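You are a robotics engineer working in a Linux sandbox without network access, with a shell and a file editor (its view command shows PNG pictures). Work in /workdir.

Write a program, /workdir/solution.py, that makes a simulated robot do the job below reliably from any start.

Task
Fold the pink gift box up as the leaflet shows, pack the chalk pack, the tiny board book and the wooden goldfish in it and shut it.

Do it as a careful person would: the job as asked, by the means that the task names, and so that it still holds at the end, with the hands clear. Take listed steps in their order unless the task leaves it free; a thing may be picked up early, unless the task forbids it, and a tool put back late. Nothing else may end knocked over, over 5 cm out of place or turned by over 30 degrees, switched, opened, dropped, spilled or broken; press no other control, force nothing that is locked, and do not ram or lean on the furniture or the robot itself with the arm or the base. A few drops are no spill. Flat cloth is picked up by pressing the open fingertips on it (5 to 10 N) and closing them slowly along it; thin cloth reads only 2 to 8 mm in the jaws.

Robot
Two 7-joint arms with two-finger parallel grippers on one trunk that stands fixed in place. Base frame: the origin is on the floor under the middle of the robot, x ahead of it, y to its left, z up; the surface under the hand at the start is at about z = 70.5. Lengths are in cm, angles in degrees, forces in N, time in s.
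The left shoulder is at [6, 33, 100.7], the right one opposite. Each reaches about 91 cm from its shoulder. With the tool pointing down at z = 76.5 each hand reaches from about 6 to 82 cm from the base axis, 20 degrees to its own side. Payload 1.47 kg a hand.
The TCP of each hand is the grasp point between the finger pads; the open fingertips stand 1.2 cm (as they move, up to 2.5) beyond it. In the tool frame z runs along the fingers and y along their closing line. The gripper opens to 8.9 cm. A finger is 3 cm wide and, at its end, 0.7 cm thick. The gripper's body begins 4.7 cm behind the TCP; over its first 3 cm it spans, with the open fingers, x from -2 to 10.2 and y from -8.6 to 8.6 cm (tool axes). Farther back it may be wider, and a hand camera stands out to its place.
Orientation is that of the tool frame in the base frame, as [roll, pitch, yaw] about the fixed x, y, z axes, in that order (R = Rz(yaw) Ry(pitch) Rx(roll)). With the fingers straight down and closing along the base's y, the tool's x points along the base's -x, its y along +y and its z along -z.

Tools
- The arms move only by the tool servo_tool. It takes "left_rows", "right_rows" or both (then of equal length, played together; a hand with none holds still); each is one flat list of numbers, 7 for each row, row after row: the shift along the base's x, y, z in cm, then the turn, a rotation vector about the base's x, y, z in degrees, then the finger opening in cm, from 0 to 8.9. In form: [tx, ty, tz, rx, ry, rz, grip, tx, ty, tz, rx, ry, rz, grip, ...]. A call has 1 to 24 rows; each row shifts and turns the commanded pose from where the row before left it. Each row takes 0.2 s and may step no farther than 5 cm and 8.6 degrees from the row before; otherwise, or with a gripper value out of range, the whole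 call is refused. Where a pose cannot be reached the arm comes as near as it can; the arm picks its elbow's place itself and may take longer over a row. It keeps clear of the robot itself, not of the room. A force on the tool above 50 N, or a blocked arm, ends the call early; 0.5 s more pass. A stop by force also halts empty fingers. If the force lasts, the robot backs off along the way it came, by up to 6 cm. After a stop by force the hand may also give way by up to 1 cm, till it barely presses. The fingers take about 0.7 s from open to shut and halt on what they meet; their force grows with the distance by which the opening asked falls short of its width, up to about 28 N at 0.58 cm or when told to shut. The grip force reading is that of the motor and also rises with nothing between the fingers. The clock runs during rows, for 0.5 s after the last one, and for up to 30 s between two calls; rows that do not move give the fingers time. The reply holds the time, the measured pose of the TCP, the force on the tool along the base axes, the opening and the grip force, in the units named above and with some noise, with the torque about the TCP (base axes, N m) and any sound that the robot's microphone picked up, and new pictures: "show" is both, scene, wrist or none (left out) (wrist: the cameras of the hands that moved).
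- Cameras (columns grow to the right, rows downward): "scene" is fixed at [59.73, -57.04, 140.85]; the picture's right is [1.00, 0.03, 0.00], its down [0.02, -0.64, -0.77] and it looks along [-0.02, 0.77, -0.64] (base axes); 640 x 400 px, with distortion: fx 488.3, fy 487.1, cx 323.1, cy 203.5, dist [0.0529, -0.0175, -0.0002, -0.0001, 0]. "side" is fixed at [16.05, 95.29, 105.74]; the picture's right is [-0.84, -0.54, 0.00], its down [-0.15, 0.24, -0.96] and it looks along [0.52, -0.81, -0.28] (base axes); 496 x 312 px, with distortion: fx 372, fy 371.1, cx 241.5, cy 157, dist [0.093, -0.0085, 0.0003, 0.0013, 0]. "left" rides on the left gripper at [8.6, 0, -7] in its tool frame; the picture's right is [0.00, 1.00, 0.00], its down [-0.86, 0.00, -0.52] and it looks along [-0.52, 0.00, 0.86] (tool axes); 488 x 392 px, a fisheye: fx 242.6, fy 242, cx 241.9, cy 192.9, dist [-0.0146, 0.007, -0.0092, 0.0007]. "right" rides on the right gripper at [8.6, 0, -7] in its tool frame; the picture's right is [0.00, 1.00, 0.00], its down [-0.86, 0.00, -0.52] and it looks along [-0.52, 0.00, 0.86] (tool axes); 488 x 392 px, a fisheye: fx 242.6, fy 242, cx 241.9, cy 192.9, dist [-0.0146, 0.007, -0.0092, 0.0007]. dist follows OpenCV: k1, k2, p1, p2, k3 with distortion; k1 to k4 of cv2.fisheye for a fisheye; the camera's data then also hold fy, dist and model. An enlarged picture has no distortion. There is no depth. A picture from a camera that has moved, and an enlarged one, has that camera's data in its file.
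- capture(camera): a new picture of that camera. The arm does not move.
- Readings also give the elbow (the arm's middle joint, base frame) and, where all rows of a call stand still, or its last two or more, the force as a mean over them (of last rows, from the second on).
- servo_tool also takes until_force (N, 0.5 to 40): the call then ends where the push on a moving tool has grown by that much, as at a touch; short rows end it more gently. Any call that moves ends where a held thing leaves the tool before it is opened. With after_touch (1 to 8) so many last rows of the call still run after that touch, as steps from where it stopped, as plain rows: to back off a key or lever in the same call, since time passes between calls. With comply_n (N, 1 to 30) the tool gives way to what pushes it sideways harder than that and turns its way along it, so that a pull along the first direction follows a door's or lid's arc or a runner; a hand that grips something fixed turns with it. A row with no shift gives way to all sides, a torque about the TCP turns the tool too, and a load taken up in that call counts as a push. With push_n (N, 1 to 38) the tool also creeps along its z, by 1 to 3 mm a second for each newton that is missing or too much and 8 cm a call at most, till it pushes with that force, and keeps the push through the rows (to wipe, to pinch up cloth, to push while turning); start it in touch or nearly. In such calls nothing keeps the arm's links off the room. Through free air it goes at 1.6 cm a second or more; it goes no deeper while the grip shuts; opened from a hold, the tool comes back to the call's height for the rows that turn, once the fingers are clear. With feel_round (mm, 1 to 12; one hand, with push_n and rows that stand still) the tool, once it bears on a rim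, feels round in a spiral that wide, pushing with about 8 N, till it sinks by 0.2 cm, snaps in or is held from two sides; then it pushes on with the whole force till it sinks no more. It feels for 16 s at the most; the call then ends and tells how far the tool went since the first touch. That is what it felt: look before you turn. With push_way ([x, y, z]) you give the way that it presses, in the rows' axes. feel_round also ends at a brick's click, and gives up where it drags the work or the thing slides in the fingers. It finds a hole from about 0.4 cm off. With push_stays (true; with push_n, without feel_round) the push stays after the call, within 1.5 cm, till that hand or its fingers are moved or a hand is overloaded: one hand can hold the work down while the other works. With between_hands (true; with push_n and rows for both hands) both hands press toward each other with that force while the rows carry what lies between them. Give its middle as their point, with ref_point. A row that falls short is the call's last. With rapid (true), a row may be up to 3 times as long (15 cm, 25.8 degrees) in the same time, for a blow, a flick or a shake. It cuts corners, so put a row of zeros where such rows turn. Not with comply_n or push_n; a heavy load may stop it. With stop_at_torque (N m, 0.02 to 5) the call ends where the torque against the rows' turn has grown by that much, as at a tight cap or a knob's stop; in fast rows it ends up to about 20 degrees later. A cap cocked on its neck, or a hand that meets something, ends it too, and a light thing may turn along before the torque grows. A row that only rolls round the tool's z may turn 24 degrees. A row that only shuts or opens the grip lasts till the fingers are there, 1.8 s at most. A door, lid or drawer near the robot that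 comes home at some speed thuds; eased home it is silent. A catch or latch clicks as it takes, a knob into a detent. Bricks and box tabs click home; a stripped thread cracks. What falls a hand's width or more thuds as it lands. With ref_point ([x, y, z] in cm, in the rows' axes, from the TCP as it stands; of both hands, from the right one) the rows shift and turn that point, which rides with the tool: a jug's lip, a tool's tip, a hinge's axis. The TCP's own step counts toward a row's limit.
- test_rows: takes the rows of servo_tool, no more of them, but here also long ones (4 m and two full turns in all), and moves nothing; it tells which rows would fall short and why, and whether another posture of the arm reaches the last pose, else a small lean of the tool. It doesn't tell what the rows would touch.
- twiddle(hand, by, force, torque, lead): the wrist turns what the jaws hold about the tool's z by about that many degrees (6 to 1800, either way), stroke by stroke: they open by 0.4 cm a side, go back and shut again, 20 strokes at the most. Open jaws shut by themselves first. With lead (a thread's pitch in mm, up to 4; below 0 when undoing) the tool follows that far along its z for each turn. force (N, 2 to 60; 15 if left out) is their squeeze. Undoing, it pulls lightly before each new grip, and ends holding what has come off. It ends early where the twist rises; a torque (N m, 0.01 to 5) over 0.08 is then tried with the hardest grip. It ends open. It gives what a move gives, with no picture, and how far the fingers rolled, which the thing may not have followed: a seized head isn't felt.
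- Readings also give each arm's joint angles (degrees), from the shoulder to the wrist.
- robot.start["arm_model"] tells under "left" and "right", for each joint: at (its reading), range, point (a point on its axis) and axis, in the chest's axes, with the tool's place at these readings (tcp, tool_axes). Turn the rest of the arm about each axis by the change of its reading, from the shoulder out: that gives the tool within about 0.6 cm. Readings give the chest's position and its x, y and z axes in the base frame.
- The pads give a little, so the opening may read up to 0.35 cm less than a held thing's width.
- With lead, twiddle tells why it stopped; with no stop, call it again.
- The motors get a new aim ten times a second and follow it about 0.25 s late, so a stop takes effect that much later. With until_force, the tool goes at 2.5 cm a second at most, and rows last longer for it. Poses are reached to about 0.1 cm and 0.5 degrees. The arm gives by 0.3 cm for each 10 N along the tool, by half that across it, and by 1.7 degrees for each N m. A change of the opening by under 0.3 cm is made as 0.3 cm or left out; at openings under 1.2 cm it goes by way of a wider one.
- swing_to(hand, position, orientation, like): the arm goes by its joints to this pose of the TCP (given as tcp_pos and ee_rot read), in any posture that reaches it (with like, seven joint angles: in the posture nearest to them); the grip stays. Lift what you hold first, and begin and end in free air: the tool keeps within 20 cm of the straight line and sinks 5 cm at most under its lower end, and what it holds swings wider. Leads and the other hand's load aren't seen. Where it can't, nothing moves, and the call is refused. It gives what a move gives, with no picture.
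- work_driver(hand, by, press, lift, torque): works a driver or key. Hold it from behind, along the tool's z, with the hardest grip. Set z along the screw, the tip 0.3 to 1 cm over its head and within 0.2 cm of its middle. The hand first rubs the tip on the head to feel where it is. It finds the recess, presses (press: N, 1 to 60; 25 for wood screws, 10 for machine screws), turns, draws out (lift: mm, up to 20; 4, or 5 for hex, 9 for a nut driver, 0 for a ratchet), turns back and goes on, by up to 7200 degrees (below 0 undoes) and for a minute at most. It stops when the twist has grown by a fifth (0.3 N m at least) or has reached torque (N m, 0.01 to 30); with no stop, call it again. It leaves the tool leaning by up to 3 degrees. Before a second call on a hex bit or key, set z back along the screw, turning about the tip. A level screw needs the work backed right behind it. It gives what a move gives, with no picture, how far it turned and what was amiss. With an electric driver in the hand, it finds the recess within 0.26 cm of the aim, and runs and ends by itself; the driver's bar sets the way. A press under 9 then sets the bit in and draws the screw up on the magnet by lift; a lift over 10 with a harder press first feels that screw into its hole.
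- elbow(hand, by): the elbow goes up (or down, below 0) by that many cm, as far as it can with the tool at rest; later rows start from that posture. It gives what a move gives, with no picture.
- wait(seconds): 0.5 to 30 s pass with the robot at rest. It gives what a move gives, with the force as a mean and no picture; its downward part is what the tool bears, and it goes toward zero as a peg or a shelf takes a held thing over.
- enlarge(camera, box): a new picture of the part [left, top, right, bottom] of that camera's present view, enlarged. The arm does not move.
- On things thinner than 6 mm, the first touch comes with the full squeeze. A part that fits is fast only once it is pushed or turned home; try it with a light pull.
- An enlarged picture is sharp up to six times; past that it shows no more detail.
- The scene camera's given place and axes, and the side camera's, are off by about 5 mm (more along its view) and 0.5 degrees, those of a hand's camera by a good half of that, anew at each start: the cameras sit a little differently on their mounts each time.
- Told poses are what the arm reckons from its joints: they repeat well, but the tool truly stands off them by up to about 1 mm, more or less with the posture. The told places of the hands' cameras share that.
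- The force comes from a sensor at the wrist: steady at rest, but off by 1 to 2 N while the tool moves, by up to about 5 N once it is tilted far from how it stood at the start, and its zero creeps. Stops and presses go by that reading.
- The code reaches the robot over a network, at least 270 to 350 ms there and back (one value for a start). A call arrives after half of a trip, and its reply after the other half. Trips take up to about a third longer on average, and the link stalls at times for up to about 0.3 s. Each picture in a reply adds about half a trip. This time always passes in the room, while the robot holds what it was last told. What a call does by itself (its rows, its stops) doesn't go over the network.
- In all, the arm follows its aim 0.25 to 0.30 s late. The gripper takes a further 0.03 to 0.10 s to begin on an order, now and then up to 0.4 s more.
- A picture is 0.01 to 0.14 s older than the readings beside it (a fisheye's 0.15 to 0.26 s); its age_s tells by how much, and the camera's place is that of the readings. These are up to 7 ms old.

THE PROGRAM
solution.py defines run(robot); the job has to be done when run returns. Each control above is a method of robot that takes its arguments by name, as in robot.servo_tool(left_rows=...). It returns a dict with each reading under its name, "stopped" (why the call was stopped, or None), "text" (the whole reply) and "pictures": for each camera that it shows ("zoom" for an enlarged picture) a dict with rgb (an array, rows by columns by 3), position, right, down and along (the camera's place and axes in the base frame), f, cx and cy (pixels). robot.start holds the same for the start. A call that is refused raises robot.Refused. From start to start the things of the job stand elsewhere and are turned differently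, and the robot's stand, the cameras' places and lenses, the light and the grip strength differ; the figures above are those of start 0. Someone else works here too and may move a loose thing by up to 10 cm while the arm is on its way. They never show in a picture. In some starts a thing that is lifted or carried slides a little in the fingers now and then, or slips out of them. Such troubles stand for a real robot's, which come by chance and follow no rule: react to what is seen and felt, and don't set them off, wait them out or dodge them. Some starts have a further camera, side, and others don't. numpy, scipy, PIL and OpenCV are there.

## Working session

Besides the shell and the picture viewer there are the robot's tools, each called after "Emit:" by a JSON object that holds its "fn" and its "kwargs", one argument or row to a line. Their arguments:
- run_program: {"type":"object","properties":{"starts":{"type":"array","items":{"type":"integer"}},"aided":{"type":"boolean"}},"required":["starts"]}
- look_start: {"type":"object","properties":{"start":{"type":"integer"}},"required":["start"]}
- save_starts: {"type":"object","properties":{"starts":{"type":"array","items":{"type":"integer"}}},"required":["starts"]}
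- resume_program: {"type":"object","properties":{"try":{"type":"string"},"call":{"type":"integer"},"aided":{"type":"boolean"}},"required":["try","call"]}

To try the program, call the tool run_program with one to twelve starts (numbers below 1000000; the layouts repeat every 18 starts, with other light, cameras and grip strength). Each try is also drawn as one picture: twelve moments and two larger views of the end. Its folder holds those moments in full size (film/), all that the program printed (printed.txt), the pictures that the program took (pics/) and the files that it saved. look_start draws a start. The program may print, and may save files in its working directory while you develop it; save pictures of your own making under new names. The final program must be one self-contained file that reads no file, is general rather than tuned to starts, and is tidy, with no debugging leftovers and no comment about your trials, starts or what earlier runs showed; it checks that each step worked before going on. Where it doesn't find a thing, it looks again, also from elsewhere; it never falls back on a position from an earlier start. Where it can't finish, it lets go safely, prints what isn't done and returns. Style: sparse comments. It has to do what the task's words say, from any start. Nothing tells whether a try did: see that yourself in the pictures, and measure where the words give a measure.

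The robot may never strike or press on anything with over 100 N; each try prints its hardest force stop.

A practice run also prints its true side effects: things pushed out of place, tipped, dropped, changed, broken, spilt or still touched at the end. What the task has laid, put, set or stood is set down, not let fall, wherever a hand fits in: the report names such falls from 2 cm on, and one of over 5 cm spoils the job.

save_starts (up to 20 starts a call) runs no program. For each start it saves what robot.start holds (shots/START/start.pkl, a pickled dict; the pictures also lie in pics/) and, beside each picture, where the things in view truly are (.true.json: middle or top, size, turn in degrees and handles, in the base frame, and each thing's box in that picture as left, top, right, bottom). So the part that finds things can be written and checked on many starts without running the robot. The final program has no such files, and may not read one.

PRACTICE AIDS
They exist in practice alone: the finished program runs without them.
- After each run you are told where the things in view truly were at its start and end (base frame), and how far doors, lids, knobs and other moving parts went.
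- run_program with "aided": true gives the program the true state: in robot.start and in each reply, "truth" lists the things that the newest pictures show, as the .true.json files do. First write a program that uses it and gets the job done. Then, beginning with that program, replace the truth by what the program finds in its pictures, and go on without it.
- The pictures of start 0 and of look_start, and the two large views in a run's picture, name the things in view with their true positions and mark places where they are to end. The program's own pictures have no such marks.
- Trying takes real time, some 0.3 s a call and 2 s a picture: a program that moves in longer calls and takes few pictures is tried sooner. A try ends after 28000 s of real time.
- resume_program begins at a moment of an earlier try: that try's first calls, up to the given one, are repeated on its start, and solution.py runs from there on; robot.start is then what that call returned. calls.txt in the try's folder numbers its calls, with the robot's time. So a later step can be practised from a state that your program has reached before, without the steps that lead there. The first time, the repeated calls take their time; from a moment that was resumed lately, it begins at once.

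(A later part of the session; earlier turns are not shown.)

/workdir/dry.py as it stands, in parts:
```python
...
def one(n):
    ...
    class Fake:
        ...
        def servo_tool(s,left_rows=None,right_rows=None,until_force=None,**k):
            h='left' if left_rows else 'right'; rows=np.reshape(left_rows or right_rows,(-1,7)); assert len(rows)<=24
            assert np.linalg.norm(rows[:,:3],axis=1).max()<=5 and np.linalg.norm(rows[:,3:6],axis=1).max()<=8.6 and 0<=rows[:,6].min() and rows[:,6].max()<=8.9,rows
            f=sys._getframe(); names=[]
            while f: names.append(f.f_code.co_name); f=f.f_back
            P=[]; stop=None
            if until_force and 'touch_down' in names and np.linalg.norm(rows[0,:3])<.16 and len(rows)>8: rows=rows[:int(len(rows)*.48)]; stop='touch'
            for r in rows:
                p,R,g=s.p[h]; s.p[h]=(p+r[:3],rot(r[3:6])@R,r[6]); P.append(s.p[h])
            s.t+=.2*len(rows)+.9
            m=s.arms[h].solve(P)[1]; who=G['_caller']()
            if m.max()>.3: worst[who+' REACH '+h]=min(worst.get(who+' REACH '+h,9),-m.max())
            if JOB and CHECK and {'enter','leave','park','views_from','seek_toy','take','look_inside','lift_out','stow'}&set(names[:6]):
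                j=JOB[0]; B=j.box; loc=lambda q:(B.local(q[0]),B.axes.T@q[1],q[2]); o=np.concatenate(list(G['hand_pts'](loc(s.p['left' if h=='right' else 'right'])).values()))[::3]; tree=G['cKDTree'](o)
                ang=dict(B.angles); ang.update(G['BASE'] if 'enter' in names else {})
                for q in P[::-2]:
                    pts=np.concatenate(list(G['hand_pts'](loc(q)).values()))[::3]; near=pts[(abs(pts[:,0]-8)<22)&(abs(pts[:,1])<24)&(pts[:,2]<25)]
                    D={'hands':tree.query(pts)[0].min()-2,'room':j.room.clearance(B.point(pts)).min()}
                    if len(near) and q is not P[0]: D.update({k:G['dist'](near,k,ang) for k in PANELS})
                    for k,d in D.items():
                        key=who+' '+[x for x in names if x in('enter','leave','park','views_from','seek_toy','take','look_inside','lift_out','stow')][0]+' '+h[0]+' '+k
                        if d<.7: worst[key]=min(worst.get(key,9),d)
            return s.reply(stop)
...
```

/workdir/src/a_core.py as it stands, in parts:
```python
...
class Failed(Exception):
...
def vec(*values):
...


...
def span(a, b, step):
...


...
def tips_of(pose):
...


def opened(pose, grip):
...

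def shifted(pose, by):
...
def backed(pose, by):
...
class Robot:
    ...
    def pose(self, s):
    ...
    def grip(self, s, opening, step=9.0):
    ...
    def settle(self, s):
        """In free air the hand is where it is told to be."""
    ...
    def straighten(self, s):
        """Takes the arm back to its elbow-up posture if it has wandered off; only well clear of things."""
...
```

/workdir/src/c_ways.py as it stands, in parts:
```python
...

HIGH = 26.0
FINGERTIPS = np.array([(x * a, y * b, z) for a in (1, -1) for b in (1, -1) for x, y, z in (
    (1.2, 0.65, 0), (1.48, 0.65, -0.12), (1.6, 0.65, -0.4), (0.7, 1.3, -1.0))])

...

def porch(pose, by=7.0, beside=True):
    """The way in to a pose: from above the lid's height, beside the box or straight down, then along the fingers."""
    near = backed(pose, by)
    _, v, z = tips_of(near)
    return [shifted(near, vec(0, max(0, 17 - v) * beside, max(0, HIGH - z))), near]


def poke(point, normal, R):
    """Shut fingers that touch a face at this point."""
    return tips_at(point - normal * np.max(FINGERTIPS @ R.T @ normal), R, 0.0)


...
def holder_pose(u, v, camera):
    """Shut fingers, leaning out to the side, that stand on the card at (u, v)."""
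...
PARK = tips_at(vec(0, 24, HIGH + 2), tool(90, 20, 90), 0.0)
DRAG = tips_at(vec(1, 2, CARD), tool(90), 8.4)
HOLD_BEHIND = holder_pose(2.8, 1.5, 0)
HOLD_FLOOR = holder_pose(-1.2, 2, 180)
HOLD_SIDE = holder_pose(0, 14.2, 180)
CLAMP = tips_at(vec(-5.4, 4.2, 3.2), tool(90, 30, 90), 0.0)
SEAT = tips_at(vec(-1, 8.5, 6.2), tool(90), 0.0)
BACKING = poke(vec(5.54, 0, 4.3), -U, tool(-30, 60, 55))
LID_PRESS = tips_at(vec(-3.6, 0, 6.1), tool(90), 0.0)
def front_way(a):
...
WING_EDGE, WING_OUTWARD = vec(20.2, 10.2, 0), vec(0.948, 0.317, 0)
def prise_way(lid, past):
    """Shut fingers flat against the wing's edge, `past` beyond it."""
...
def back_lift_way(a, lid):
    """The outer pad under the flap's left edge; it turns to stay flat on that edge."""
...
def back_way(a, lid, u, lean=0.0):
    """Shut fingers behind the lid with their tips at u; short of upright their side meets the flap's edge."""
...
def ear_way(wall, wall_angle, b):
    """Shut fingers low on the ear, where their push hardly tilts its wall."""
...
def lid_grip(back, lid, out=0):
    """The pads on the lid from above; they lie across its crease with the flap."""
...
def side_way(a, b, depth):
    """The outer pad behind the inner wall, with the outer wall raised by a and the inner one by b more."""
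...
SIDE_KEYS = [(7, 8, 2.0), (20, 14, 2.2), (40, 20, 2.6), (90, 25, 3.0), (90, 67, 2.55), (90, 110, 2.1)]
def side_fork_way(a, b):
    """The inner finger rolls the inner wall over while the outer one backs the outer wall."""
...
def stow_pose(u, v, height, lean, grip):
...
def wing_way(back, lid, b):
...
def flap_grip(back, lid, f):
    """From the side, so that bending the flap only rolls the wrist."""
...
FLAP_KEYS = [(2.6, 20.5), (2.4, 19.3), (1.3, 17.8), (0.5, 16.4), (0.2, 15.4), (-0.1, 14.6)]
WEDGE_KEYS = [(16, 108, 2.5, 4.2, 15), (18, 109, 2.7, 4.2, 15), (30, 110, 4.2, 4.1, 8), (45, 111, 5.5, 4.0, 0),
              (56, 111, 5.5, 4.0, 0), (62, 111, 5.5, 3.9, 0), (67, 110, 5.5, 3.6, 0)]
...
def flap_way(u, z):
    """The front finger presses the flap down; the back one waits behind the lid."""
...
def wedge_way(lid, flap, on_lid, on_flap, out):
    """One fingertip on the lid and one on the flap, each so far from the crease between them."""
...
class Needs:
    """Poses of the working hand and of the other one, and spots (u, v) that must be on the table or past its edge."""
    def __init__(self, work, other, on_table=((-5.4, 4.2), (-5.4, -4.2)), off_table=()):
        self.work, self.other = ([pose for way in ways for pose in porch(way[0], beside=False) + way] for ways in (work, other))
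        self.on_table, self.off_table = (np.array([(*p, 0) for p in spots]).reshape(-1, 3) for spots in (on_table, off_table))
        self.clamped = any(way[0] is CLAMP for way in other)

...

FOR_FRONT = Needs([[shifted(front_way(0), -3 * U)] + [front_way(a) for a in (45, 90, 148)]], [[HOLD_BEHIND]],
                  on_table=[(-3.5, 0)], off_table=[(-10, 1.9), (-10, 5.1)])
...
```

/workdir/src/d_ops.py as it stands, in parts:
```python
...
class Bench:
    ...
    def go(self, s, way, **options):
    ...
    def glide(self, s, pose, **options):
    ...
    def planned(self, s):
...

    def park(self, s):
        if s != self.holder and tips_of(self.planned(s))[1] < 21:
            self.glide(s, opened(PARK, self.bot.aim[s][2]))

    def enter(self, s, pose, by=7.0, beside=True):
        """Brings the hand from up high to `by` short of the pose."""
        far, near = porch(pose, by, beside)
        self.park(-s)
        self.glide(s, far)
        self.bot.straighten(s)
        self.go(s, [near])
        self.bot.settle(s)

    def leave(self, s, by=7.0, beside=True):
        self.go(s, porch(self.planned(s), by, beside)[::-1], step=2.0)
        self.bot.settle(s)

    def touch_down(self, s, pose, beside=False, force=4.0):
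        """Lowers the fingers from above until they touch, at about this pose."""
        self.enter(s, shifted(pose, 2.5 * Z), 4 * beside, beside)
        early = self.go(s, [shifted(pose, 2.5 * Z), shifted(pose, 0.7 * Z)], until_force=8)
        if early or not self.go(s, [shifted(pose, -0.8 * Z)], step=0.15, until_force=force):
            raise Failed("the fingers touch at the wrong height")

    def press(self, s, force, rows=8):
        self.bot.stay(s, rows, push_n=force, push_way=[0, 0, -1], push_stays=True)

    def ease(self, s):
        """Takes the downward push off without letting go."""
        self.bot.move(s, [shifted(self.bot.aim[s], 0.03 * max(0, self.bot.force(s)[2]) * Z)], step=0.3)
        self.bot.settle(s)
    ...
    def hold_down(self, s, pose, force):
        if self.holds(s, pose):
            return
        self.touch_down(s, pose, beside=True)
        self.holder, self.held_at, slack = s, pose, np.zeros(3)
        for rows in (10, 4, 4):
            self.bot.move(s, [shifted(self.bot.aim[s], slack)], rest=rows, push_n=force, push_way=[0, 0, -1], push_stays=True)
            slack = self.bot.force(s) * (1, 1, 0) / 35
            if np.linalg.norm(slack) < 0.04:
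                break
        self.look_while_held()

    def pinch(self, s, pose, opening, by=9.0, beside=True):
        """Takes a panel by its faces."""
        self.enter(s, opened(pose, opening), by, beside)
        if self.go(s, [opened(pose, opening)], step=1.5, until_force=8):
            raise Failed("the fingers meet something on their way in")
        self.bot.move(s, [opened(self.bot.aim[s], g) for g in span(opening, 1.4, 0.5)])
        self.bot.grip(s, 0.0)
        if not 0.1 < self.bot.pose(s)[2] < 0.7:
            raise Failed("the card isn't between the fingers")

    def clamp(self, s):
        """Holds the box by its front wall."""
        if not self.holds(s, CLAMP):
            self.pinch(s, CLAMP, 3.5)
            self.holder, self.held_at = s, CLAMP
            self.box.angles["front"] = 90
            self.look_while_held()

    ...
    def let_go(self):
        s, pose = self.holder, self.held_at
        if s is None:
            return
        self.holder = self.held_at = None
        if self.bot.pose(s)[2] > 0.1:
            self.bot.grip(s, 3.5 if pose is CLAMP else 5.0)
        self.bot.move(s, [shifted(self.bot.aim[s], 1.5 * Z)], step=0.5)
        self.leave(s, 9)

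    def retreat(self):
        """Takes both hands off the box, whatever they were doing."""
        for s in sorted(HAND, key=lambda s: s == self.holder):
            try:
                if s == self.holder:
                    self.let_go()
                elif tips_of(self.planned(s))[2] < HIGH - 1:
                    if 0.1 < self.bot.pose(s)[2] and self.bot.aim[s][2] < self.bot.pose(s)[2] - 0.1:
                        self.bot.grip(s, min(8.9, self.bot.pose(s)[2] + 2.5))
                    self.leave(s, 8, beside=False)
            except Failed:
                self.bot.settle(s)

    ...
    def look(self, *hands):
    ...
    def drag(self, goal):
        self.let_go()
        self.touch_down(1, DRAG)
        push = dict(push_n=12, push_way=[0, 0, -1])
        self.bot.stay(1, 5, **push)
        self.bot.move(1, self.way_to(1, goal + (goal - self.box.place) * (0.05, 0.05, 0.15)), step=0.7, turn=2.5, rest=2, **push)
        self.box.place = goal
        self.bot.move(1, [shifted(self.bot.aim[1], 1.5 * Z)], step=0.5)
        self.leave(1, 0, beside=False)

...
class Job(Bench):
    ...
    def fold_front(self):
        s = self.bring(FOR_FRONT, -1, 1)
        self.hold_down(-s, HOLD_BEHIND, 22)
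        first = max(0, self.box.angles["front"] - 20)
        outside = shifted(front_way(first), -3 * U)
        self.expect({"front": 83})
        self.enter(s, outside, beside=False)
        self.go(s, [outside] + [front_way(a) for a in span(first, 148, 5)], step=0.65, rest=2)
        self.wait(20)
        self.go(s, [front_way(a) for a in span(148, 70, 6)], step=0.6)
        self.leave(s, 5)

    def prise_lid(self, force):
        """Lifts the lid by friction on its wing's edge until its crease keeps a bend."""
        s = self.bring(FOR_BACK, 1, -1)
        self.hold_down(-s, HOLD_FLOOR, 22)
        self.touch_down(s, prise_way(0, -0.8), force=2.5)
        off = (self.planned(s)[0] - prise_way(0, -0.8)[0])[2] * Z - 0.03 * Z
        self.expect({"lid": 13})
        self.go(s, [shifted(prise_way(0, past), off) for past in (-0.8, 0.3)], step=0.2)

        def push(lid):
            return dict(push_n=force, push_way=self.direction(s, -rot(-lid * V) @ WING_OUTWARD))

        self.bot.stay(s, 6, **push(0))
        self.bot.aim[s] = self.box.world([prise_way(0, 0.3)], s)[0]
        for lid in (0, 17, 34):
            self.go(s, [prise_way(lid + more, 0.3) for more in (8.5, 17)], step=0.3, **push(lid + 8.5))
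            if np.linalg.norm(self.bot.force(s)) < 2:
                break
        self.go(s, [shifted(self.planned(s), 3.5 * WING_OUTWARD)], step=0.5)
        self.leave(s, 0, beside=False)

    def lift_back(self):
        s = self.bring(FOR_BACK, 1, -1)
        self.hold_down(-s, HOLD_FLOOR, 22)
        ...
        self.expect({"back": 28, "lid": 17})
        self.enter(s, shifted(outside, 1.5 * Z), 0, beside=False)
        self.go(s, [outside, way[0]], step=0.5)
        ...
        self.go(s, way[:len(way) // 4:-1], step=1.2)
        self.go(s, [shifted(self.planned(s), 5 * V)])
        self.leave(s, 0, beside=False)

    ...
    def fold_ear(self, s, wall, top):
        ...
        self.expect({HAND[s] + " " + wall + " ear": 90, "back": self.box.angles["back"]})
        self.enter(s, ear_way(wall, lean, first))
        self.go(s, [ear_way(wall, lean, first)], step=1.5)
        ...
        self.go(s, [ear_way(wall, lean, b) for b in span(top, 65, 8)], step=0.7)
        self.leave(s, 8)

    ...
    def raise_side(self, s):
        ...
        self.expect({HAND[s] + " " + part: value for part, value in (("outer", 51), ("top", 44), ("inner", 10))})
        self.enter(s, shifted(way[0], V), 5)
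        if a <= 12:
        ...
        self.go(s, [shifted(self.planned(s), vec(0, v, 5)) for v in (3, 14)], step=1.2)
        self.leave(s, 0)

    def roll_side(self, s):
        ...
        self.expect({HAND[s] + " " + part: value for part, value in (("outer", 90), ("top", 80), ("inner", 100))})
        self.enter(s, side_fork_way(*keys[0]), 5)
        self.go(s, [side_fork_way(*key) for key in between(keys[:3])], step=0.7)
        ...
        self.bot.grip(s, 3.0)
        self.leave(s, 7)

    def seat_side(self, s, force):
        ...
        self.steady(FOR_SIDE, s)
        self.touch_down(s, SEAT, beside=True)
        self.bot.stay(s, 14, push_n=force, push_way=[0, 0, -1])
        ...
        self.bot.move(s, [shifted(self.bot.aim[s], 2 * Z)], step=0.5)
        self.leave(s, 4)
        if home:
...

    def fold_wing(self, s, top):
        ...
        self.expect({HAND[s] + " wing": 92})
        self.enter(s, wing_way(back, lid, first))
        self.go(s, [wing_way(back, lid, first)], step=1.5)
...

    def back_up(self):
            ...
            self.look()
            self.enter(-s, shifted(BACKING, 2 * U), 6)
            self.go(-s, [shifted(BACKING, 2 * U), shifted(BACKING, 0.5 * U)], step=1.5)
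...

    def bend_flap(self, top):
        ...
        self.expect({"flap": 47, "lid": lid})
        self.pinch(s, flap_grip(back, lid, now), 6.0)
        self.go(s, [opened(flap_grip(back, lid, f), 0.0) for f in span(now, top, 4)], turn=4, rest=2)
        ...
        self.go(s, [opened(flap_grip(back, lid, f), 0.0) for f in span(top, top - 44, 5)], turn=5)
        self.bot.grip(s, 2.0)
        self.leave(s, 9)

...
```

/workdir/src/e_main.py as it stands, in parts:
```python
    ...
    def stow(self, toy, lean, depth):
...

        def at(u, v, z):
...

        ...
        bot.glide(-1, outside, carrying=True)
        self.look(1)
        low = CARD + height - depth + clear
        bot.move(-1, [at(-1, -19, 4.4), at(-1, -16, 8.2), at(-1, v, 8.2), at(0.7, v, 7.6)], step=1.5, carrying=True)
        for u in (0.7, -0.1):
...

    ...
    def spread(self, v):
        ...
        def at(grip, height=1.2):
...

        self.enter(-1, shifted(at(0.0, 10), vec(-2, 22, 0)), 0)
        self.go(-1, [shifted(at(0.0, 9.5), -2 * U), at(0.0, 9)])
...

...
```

```bash
cd /workdir; python3 - <<'E'
import re
p='/workdir/src/c_ways.py'; s=open(p).read()
a=s.index('def porch('); b=s.index('def poke(')
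s=s[:a]+'''def porch(pose, by, side):
    """The way in to a pose: from at least so far out and up as `side` says, then along the fingers."""
    near = backed(pose, by)
    return [shifted(near, np.maximum(0, side - tips_of(near))), near]


'''+s[b:]
s=s.replace('''HIGH = 26.0
''','''HIGH = 26.0
BESIDE, ABOVE, LOW = vec(-99, 19, 12), vec(-99, -99, HIGH), vec(-99, -99, 12)
''')
s=s.replace("HOLD_SIDE = holder_pose(0, 14.2, 180)","HOLD_SIDE = holder_pose(0, 14.2, 210)")
s=s.replace('''        self.work, self.other = ([pose for way in ways for pose in porch(way[0], beside=False) + way] for ways in (work, other))
''','''        self.work, self.other = work, other
''')
s=s.replace("any(way[0] is CLAMP for way in other)","any(pose is CLAMP for pose in other)")
a=s.index('FOR_FRONT = Needs')
s=s[:a]+'''def entered(way, by, side):
    return porch(way[0], by, side) + way


CLAMPING = entered([CLAMP], 9, BESIDE)
FOR_FRONT = Needs(entered([shifted(front_way(0), -2 * U)] + [front_way(a) for a in (45, 90, 148)], 2, LOW),
                  entered([HOLD_BEHIND], 6, BESIDE), on_table=[(-3.5, 0)], off_table=[(-10, 1.9), (-10, 5.1)])
FOR_BACK = Needs(entered([prise_way(0, -2.5)], 0, LOW) + entered([shifted(back_lift_way(0, 12), 2.5 * V), back_lift_way(63, 35)], 0, LOW)
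                 + entered([shifted(back_way(28, 18, 23), 3 * U), back_way(128, 33, 25.4)], 0, ABOVE)
                 + entered([shifted(back_way(74, 18, 12, 20), 3 * U), back_way(143, 18, 11.6, 5)], 0, ABOVE),
                 entered([HOLD_FLOOR], 6, BESIDE) + entered([HOLD_SIDE], 6, BESIDE), on_table=[(-4.5, -2), (-2, -14.2)])
FOR_EARS = Needs([pose for wall in ("back", "front") for pose in entered([ear_way(wall, 85, b) for b in (-20, 30, 90, 158)], 7, BESIDE)],
                 CLAMPING)
FOR_SIDE = Needs(entered([shifted(side_way(*SIDE_KEYS[0]), V)] + [side_way(*key) for key in SIDE_KEYS[2:]], 5, BESIDE)
                 + [side_fork_way(25, 57), side_fork_way(90, 120), side_fork_way(90, 180), SEAT]
                 + entered([lid_grip(75, 18), lid_grip(98, -20)], 9, ABOVE), CLAMPING)
FOR_PACKING = Needs([stow_pose(0.7, v, z, lean, 5) for v, lean in ((-3.2, 10), (3.2, 10), (0, 20)) for z in (1.2, 9)], [])
FOR_WING = Needs(entered([wing_way(90, 0, b) for b in (-25, 70, 165)], 7, BESIDE), entered([lid_grip(90, 0, 30)], 9, ABOVE))
FOR_SHUTTING = Needs(entered([flap_grip(90, 0, 0), flap_grip(90, 0, 92)], 9, BESIDE)
                     + entered([flap_way(*FLAP_KEYS[0]), wedge_way(*WEDGE_KEYS[-1]), LID_PRESS], 4.5, ABOVE),
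                     entered([shifted(BACKING, 2 * U)], 6, BESIDE), on_table=[(-6, 9), (-6, -9)])
'''
open(p,'w').write(s)

p='/workdir/src/d_ops.py'; s=open(p).read()
a=s.index('    def park(self, s):'); b=s.index('    def press(self, s')
s=s[:a]+'''    def park(self, s):
        _, v, z = tips_of(self.planned(s))
        if s != self.holder and (v < 21 or z < HIGH - 1):
            self.glide(s, opened(PARK, self.bot.aim[s][2]))

    def enter(self, s, pose, by, side):
        """Brings the hand from up high to `by` short of the pose."""
        far, near = porch(pose, by, side)
        self.park(-s)
        if side is BESIDE:
            self.park(s)
        self.bot.straighten(s)
        self.glide(s, far)
        self.go(s, [near])
        self.bot.settle(s)

    def leave(self, s, by, side):
        self.go(s, porch(self.planned(s), by, side)[::-1], step=2.0)
        self.bot.settle(s)
        if side is BESIDE:
            self.park(s)

    def touch_down(self, s, pose, side, force=4.0):
        """Lowers the fingers from above until they touch, at about this pose."""
        self.enter(s, shifted(pose, 2.5 * Z), 3.5 * (side is BESIDE), side)
        early = self.go(s, [shifted(pose, 2.5 * Z), shifted(pose, 0.7 * Z)], until_force=8)
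        if early or not self.go(s, [shifted(pose, -0.8 * Z)], step=0.15, until_force=force):
            raise Failed("the fingers touch at the wrong height")

'''+s[b:]
for x,y in (("self.touch_down(s, pose, beside=True)","self.touch_down(s, pose, BESIDE)"),
 ("def pinch(self, s, pose, opening, by=9.0, beside=True):","def pinch(self, s, pose, opening, side):"),
 ("self.enter(s, opened(pose, opening), by, beside)","self.enter(s, opened(pose, opening), 9, side)"),
 ("self.pinch(s, CLAMP, 3.5)","self.pinch(s, CLAMP, 3.5, BESIDE)"),
 ("        self.leave(s, 9)\n\n    def retreat","        self.leave(s, 9 if self.bot.pose(s)[2] > 1 else 5, BESIDE)\n\n    def retreat"),
 ("self.leave(s, 8, beside=False)","self.leave(s, 8, ABOVE)"),
 ("self.touch_down(1, DRAG)","self.touch_down(1, DRAG, LOW)"),
 ("self.leave(1, 0, beside=False)","self.leave(1, 0, LOW)"),
 ("shifted(front_way(first), -3 * U)","shifted(front_way(first), -2 * U)"),
 ("self.enter(s, outside, beside=False)","self.enter(s, outside, 2, LOW)"),
 ("span(148, 70, 6)], step=0.6)\n        self.leave(s, 5)","span(148, 70, 6)], step=0.6)\n        self.leave(s, 5, LOW)"),
 ("prise_way(0, -0.8), force=2.5)","prise_way(0, -0.8), LOW, force=2.5)"),
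 ("3.5 * WING_OUTWARD)], step=0.5)\n        self.leave(s, 0, beside=False)","3.5 * WING_OUTWARD)], step=0.5)\n        self.leave(s, 0, LOW + 4 * Z)"),
 ("shifted(outside, 1.5 * Z), 0, beside=False)","shifted(outside, 1.5 * Z), 0, LOW)"),
 ("5 * V)])\n        self.leave(s, 0, beside=False)","5 * V)])\n        self.leave(s, 0, LOW + 9 * Z)"),
 ("self.enter(s, ear_way(wall, lean, first))","self.enter(s, ear_way(wall, lean, first), 7, BESIDE)"),
 ("self.leave(s, 8)","self.leave(s, 8, BESIDE)"),
 ("self.enter(s, shifted(way[0], V), 5)","self.enter(s, shifted(way[0], V), 5, BESIDE)"),
 ("self.leave(s, 0)","self.leave(s, 0, BESIDE)"),
 ("self.enter(s, side_fork_way(*keys[0]), 5)","self.enter(s, side_fork_way(*keys[0]), 5, BESIDE)"),
 ("self.leave(s, 7)","self.leave(s, 7, BESIDE)"),
 ("self.touch_down(s, SEAT, beside=True)","self.touch_down(s, SEAT, BESIDE)"),
 ("self.leave(s, 4)","self.leave(s, 4, BESIDE)"),
 ("self.enter(s, wing_way(back, lid, first))","self.enter(s, wing_way(back, lid, first), 7, BESIDE)"),
 ("shifted(BACKING, 2 * U), 6)","shifted(BACKING, 2 * U), 6, BESIDE)"),
 ("flap_grip(back, lid, now), 6.0)","flap_grip(back, lid, now), 6.0, BESIDE)"),
 ("self.bot.grip(s, 2.0)\n        self.leave(s, 9)","self.bot.grip(s, 2.0)\n        self.leave(s, 9, BESIDE)"),
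 ("beside=False","ABOVE")):
    assert x in s,x; s=s.replace(x,y)
open(p,'w').write(s)
p='/workdir/src/e_main.py'; s=open(p).read()
s=s.replace("self.enter(-1, shifted(at(0.0, 10), vec(-2, 22, 0)), 0)","self.enter(-1, shifted(at(0.0, 10), vec(-2, 22, 0)), 0, BESIDE)")
s=s.replace("        self.look(1)\n","        self.look(1)\n        self.park(1)\n")
open(p,'w').write(s)
E
sed -i 's/^                        if d<.7: worst/                        if d<.7 and k!="room" and not("stow" in key): worst/' dry.py; time python3 dry.py 2 5 -c
```

```text
== 2
survey [50. 26.  5.] edge 35.75 tray [ 49.   -18.75  87.     0.51] []
  plan FOR_FRONT -1 [ 41.25  22.   -36.  ] lack [0.] [0.] 1.8s
  plan FOR_BACK 1 [ 45.25  26.   -24.  ] lack [0.] [0.] 0.7s
  plan FOR_EARS -1 [ 45.25  26.   -12.  ] lack [0.] [0.] 0.6s
  plan FOR_EARS 1 [45.25 26.    0.  ] lack [0.] [0.] 0.5s
  plan FOR_SIDE -1 [ 43.25  20.   -12.  ] lack [0.] [0.] 1.3s
  plan FOR_WING 1 [43.25 20.   -6.  ] lack [0.] [0.] 0.5s
  plan FOR_SHUTTING -1 [43.25 20.    0.  ] lack [0.] [0.] 0.6s
END n 915
prise_lid:982 REACH right -7.9; push_back:1017 REACH right -7.9; roll_side:1090 leave l front 0.5; roll_side:1090 leave r front 0.5
== 5
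survey [63.   32.75  8.  ] edge 48.0 tray [72.25 -4.5  87.    0.55] []
  plan FOR_FRONT 1 [53.5 30.   0. ] lack [0.] [0.] 1.2s
  plan FOR_BACK 1 [53.5 36.  -6. ] lack [0.] [6.1] 11.5s
  plan FOR_BACK 1 None lack [0.] [6.1] 13.0s
  plan FOR_BACK 1 None lack [0.] [6.1] 12.1s
  plan FOR_BACK 1 None lack [0.] [6.1] 13.9s
  plan FOR_BACK 1 None lack [0.] [6.1] 14.1s
  plan FOR_EARS -1 [ 55.5  38.  -18. ] lack [0.] [0.] 1.3s
  plan FOR_EARS 1 [55.5 32.  24. ] lack [0.] [0.] 3.1s
  plan FOR_SIDE -1 [ 55.5  12.  -36. ] lack [0.] [0.] 4.2s
  plan FOR_WING 1 [54.5  4.   0. ] lack [0.] [0.] 2.3s
  plan FOR_SHUTTING -1 [53.5 12.  12. ] lack [2.5] [0.] 5.5s
  plan FOR_SHUTTING -1 None lack [2.5] [0.] 6.3s
  plan FOR_SHUTTING -1 None lack [2.5] [0.] 6.3s
  plan FOR_SHUTTING -1 None lack [2.5] [0.] 6.4s
END n 868
prise_lid:982 REACH right -2.0; lift_back:1007 REACH left -3.6; lift_back:1008 REACH left -3.6; lift_back:1009 REACH left -2.8; lift_back:1011 REACH left -0.4; lift_back:1012 REACH left -1.9; - REACH left -1.9; push_back:1017 REACH right -2.0; push_back:1025 REACH left -4.2; push_back:1029 REACH left -3.4; fold_ear:1037 REACH right -3.2; roll_side:1090 leave l front 0.5; raise_side:1062 REACH left -1.8; raise_side:1079 REACH right -12.9; roll_side:1086 REACH right -10.1; roll_side:1090 leave r front 0.5; pack:1287 REACH left -1.8; pack:1292 REACH left -1.8; pack:1292 REACH right -1.4; pack:1291 REACH left -1.8; fold_wing:1109 REACH left -4.0; fold_wing:1105 REACH left -7.9
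real	2m33.829s
user	2m30.673s
sys	0m1.114s
```

```bash
cd /workdir && ls && wc -l src/*.py && cat src/a_core.py
```

```text
build.sh
c1.py
c2.py
c3.py
c4.py
c5.py
chk.py
dev
dry.py
lg
mont.py
o1.py
opt.py
pics
r1.py
r2.py
r3.py
r4.py
runs
shots
solution.py
src
src_v1
src_v2
start0
t1.py
t2.py
tools_geom.py
tools_lay.py
tools_sheet.py
v
  326 src/a_core.py
  168 src/b_sight.py
  224 src/c_ways.py
  445 src/d_ops.py
  188 src/e_main.py
   94 src/z_dev.py
 1445 total
"""Fold the pink mailer box, pack the three toys from the tray in it and shut it."""
import re

import cv2
import numpy as np
from scipy.spatial.transform import Rotation

TABLE = 70.5
TRAY = 71.1
CARD = 0.28
TOYS = {"chalk pack": (7.5, 4.2, 1.6), "wooden goldfish": (6.7, 3.6, 1.6), "tiny board book": (5.2, 5.2, 1.7)}
HAND = {1: "left", -1: "right"}
U, V, Z = np.eye(3)
FLIP = np.diag([1.0, -1.0, 1.0])


class Failed(Exception):
    pass


# ---------------------------------------------------------------- geometry

def vec(*values):
    return np.array(values, float)


def unit(v):
    return v / np.linalg.norm(v)


def sind(a):
    return np.sin(np.radians(a))


def cosd(a):
    return np.cos(np.radians(a))


def wrap(a):
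    return (a + 180) % 360 - 180


def azimuth(v):
    return np.degrees(np.arctan2(v[1], v[0]))


def heading(a):
    return vec(cosd(a), sind(a), 0)


def rot(v):
    return cv2.Rodrigues(np.radians(np.asarray(v, float)))[0]


def rotvec(R):
    return np.degrees(Rotation.from_matrix(R).as_rotvec())


def span(a, b, step):
    return np.linspace(a, b, int(np.ceil(abs(b - a) / step)) + 1)


def tool(yaw, lean=0.0, toward=0.0):
    """Fingers down, camera side at azimuth yaw, the wrist leaning toward an azimuth."""
    return rot(lean * heading(toward + 90)) @ rot(yaw * Z) @ np.diag([1.0, -1.0, -1.0])


def tilt_and_yaw(R):
    axis = np.cross(-Z, R[:, 2])
    size = np.linalg.norm(axis)
    tilt = axis / max(size, 1e-9) * np.degrees(np.arctan2(size, -R[2, 2]))
    return tilt, azimuth(rot(-tilt) @ R[:, 0])


def tip_length(grip):
    """How far the fingertips stand beyond the TCP."""
    return np.sqrt(5.5 ** 2 - (grip / 2 - 0.9) ** 2) - 2.99


def tips_at(point, R, grip, pad=None):
    """The pose with the fingertips at a point: their middle, or the pad on the side `pad`."""
    side = 0 if pad is None else np.sign(R[:, 1] @ pad) * grip / 2
    return point - R @ vec(0, side, tip_length(grip)), R, grip


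def tips_of(pose):
    return pose[0] + pose[1][:, 2] * tip_length(pose[2])


def opened(pose, grip):
    return pose[0], pose[1], grip


def shifted(pose, by):
    return pose[0] + by, pose[1], pose[2]


def backed(pose, by):
    return shifted(pose, -by * pose[1][:, 2])


# ---------------------------------------------------------------- the blank

def _both(half):
    return half + [(u, -v) for u, v in reversed(half) if v]


def _panels():
    """name: (parent, point on the crease, crease axis, outline); u runs to the lid, v to the left."""
    notch = [(-11.15 + 1.05 * cosd(a), 1.05 * sind(a)) for a in (90, 60, 30, 0)]
    corner = [(24.65 + 2.1 * sind(a), 5.1 + 2.1 * cosd(a)) for a in (0, 22.5, 45, 67.5, 90)]
    ear = [(5.68, 8.5), (5.68, 13.0), (6.1, 13.42), (9.38, 13.42), (10.73, 10.95), (10.93, 8.5)]
    panels = {
        "floor": (None, None, None, _both([(-5.4, 8.83), (5.4, 8.83)])),
        "front": ("floor", -5.4 * U, V, _both([(-5.4, 8.5), (-11.15, 8.5)] + notch)),
        "back": ("floor", 5.4 * U, -V, _both([(5.4, 8.5), (11.2, 8.5)])),
        "lid": ("back", 11.2 * U, -V, _both([(11.2, 7.82), (21.55, 7.82)])),
        "flap": ("lid", 21.55 * U, -V, _both([(21.55, 7.2)] + corner)),
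    }
    for s, name in HAND.items():
        for part, parent, crease, outline in (
                ("front ear", "front", 8.5, [(-u, v) for u, v in ear]),
                ("back ear", "back", 8.5, ear),
                ("wing", "lid", 7.82, [(11.35, 7.82), (11.6, 8.8), (12.3, 9.85), (13.9, 11.35), (15.9, 12.55),
                                       (19.38, 12.55), (20.97, 7.82)]),
                ("outer", "floor", 8.83, [(-5.53, 8.83), (-5.53, 14.65), (5.53, 14.65), (5.53, 8.83)]),
                ("top", name + " outer", 14.65, [(-5.15, 14.65), (-5.15, 15.31), (5.15, 15.31), (5.15, 14.65)]),
                ("inner", name + " top", 15.31, [(-5.15, 15.31), (-4.85, 20.82), (4.85, 20.82), (5.15, 15.31)])):
            panels[name + " " + part] = (parent, s * crease * V, s * U, [(u, s * v) for u, v in outline])
    return panels


def _rim(outline, step):
    corners = np.c_[outline, np.zeros(len(outline))]
    return np.concatenate([np.linspace(a, b, int(np.linalg.norm(b - a) / step) + 1, endpoint=False)
                           for a, b in zip(corners, np.roll(corners, -1, 0))])


PANELS = _panels()
RIMS = {name: _rim(panel[3], 2.0) for name, panel in PANELS.items()}


def panel_frame(name, angles):
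    """Turn and shift that take the flat blank's (u, v, 0) to this panel's middle plane in the box frame."""
    parent, point, axis, _ = PANELS[name]
    if parent is None:
        return np.eye(3), CARD / 2 * Z
    R, t = panel_frame(parent, angles)
    if not angles.get(name):
        return R, t
    Q = rot(axis * angles[name])
    return R @ Q, t + R @ (point - Q @ point)


def outside_at(name, angles, u, v):
    """A point on a panel's outer face, and the panel's axes."""
    R, t = panel_frame(name, angles)
    return t + R @ vec(u, v, -CARD / 2), R


class Box:
    def __init__(self, x, y, yaw):
        self.place = vec(x, y, yaw)
        self.angles = dict.fromkeys(PANELS, 0.0)
        self.unsure = set()

    @property
    def centre(self):
        return vec(*self.place[:2], TABLE)

    @property
    def axes(self):
        return rot(self.place[2] * Z)

    def point(self, p):
        return self.centre + np.asarray(p) @ self.axes.T

    def local(self, points):
        return (points - self.centre) @ self.axes

    def outline(self):
        """Points along the edges of all panels, in the box frame."""
        return np.concatenate([t + RIMS[name] @ R.T for name in PANELS for R, t in [panel_frame(name, self.angles)]])

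    def world(self, way, side=1):
        """Poses planned in the box frame for its left side, in the base frame for the given side."""
        M = np.eye(3) if side > 0 else FLIP
        return [(self.point(M @ p), self.axes @ M @ R @ M, g) for p, R, g in way]


# ---------------------------------------------------------------- the arms

class Arm:
    def __init__(self, start, name):
        model, chest = start["arm_model"][name], vec(*start["chest position"])
        self.sign = 1 if name == "right" else -1
        self.at, self.limits = np.array(model["at"]), np.array(model["range"])
        self.points = np.array(model["point"]) + chest
        self.axes = np.array([unit(vec(*a)) for a in model["axis"]])
        self.tcp = np.array(model["tcp"]) + chest
        self.R = Rotation.from_matrix(np.array(model["tool_axes"]).T).as_matrix()
        self.shoulder = self.points[0]

    def twist(self, p, R):
        """The camera side's azimuth, counted from the direction in which the arm stretches."""
        return wrap(tilt_and_yaw(R)[1] - azimuth(p - self.shoulder))

    def forward(self, q):
        R, t, points, axes = np.tile(np.eye(3), (len(q), 1, 1)), np.zeros((len(q), 3)), [], []
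        for p, a, turn in zip(self.points, self.axes, np.radians(q - self.at).T):
            points.append(R @ p + t)
            axes.append(R @ a)
            R = R @ Rotation.from_rotvec(np.outer(turn, a)).as_matrix()
            t = points[-1] - R @ p
        return R @ self.tcp + t, R @ self.R, np.stack(points, 1), np.stack(axes, 1)

    def solve(self, poses, spare=1.0):
        """Elbow-up joint angles for each pose, kept `spare` from their limits, and by how much they miss it."""
        p, R = np.array([pose[0] for pose in poses]), np.array([pose[1] for pose in poses])
        q = np.array([(self.sign * azimuth(a - self.shoulder), 25, 0, 100, 0, 50, -self.sign * self.twist(a, b))
                      for a, b in zip(p, R)])
        for i in range(40):
            x, Q, points, axes = self.forward(q)
            miss = np.c_[(p - x) / 30, Rotation.from_matrix(R @ Q.mT).as_rotvec()][..., None]
            J = np.concatenate([np.cross(axes, x[:, None] - points) / 30, axes], 2).mT
            ease = -np.radians(q * [0, 0, 0.5 * (i < 25), 0, 0, 0, 0])[..., None]
            damping = (1e-4 + 0.02 * miss.mT @ miss) * np.eye(6)
            step = np.degrees(J.mT @ np.linalg.solve(J @ J.mT + damping, miss - J @ ease) + ease)[..., 0]
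            step /= np.maximum(1, np.abs(step).max(1, keepdims=True) / 15)
            q = np.clip(q + step, self.limits[:, 0] + spare, self.limits[:, 1] - spare)
        return q, 30 * np.linalg.norm(miss[..., 0], axis=1)

    def shortfall(self, poses, margin=1.0):
        """Zero for each pose that the arm reaches with `margin` cm and some degrees in each joint to spare."""
        farther = [(p + margin * unit(p - 15 * R[:, 2] - self.shoulder), R) for p, R, _ in poses]
        return np.maximum(self.solve(farther, 1 + 3 * margin)[1] - 0.1, 0)


class Robot:
    """Keeps the commanded pose of each hand and moves the hands through lists of (TCP, axes, opening)."""

    def __init__(self, robot):
        self.api, self.reading = robot, robot.start
        self.arms = {s: Arm(robot.start, name) for s, name in HAND.items()}
        self.aim = {s: self.pose(s) for s in HAND}

    def call(self, control, **arguments):
        reply = getattr(self.api, control)(**arguments)
        if "left_tcp_pos" in reply:
            self.reading = reply
        return reply

    def pose(self, s):
        r, name = self.reading, HAND[s]
        R = Rotation.from_euler("xyz", r[name + "_ee_rot"], degrees=True).as_matrix()
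        return vec(*r[name + "_tcp_pos"]), R, float(np.clip(r[name + "_grip_width"], 0, 8.9))

    def force(self, s):
        return vec(*self.reading.get(HAND[s] + "_mean force", self.reading[HAND[s] + "_wrist_force"]))

    def move(self, s, way, step=3.0, turn=7.0, rest=0, carrying=False, **options):
        """Returns whether until_force ended the move; any other stop is a failure."""
        poses = [self.aim[s]]
        for p1, R1, g1 in way:
            p, R, g = poses[-1]
            spin = rotvec(R1 @ R.T)
            n = max(1, int(np.ceil(max(np.linalg.norm(p1 - p) / step, np.linalg.norm(spin) / turn) - 1e-6)))
            poses += [(p + (p1 - p) * f, rot(spin * f) @ R, g + (g1 - g) * f) for f in np.arange(1, n + 1) / n]
        poses += poses[-1:] * rest
        while len(poses) > 1:
            part = poses[:25]
            rows = [[*(b[0] - a[0]), *rotvec(b[1] @ a[1].T), b[2]] for a, b in zip(part, part[1:])]
            reply = self.call("servo_tool", **{HAND[s] + "_rows": np.ravel(rows).round(5).tolist()}, **options)
            why = reply["stopped"] or ""
            self.aim[s] = opened(self.pose(s), part[-1][2]) if why else part[-1]
            if "left the tool" in why and not carrying:
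                row = int(re.search(r"row (\d+)", why + " row 24").group(1))
                return self.move(s, poses[min(row, len(part) - 1):], step, turn, **options)
            if why and "until_force" in options and not re.search("limit|blocked|left the tool", why):
                return True
            if why:
                raise Failed(why)
            if "out of reach" in reply["text"] and np.linalg.norm(self.pose(s)[0] - part[-1][0]) > 1.0:
                self.settle(s)
                raise Failed("the %s hand can't reach" % HAND[s])
            poses = poses[24:]
        return False

    def stay(self, s, rows, **options):
        return self.move(s, [self.aim[s]], rest=rows - 1, **options)

    def grip(self, s, opening, step=9.0):
        return self.move(s, [opened(self.aim[s], g) for g in span(self.aim[s][2], opening, step)], rest=3)

    def settle(self, s):
        """In free air the hand is where it is told to be."""
        self.call("servo_tool", **{HAND[s] + "_rows": [0, 0, 0, 0, 0, 0, self.aim[s][2]]})
        self.aim[s] = opened(self.pose(s), self.aim[s][2])

    def swing(self, s, pose):
        p, R, _ = pose
        try:
            self.call("swing_to", hand=HAND[s], position=p.tolist(), like=self.arms[s].solve([pose])[0][0].tolist(),
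                      orientation=Rotation.from_matrix(R).as_euler("xyz", degrees=True).tolist())
        except self.api.Refused:
            return self.glide(s, pose)
        self.settle(s)

    def straighten(self, s):
        """Takes the arm back to its elbow-up posture if it has wandered off; only well clear of things."""
        natural, miss = self.arms[s].solve([self.aim[s]])
        if miss[0] < 0.1 and np.abs(natural[0] - self.reading[HAND[s] + "_joint angles"]).max() > 35:
            self.swing(s, self.aim[s])

    def glide(self, s, pose, **options):
        """A straight move in free air that turns the wrist the way round in which it has room."""
        arm, (p0, R0, g0), (p1, R1, g1) = self.arms[s], self.aim[s], pose
        tilt0, tilt1 = tilt_and_yaw(R0)[0], tilt_and_yaw(R1)[0]
        twist0, twist1 = arm.twist(p0, R0), arm.twist(p1, R1)
        n = int(max(np.linalg.norm(p1 - p0) / 3.5, (np.linalg.norm(tilt1 - tilt0) + abs(twist1 - twist0)) / 7)) + 1
        way = []
        for f in np.arange(1, n + 1) / n:
            p = p0 + (p1 - p0) * f
            yaw = azimuth(p - arm.shoulder) + twist0 + (twist1 - twist0) * f
            way.append((p, rot(tilt0 + (tilt1 - tilt0) * f) @ tool(yaw), g0 + (g1 - g0) * f))
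        self.move(s, way, step=4.5, turn=8.4, **options)
```

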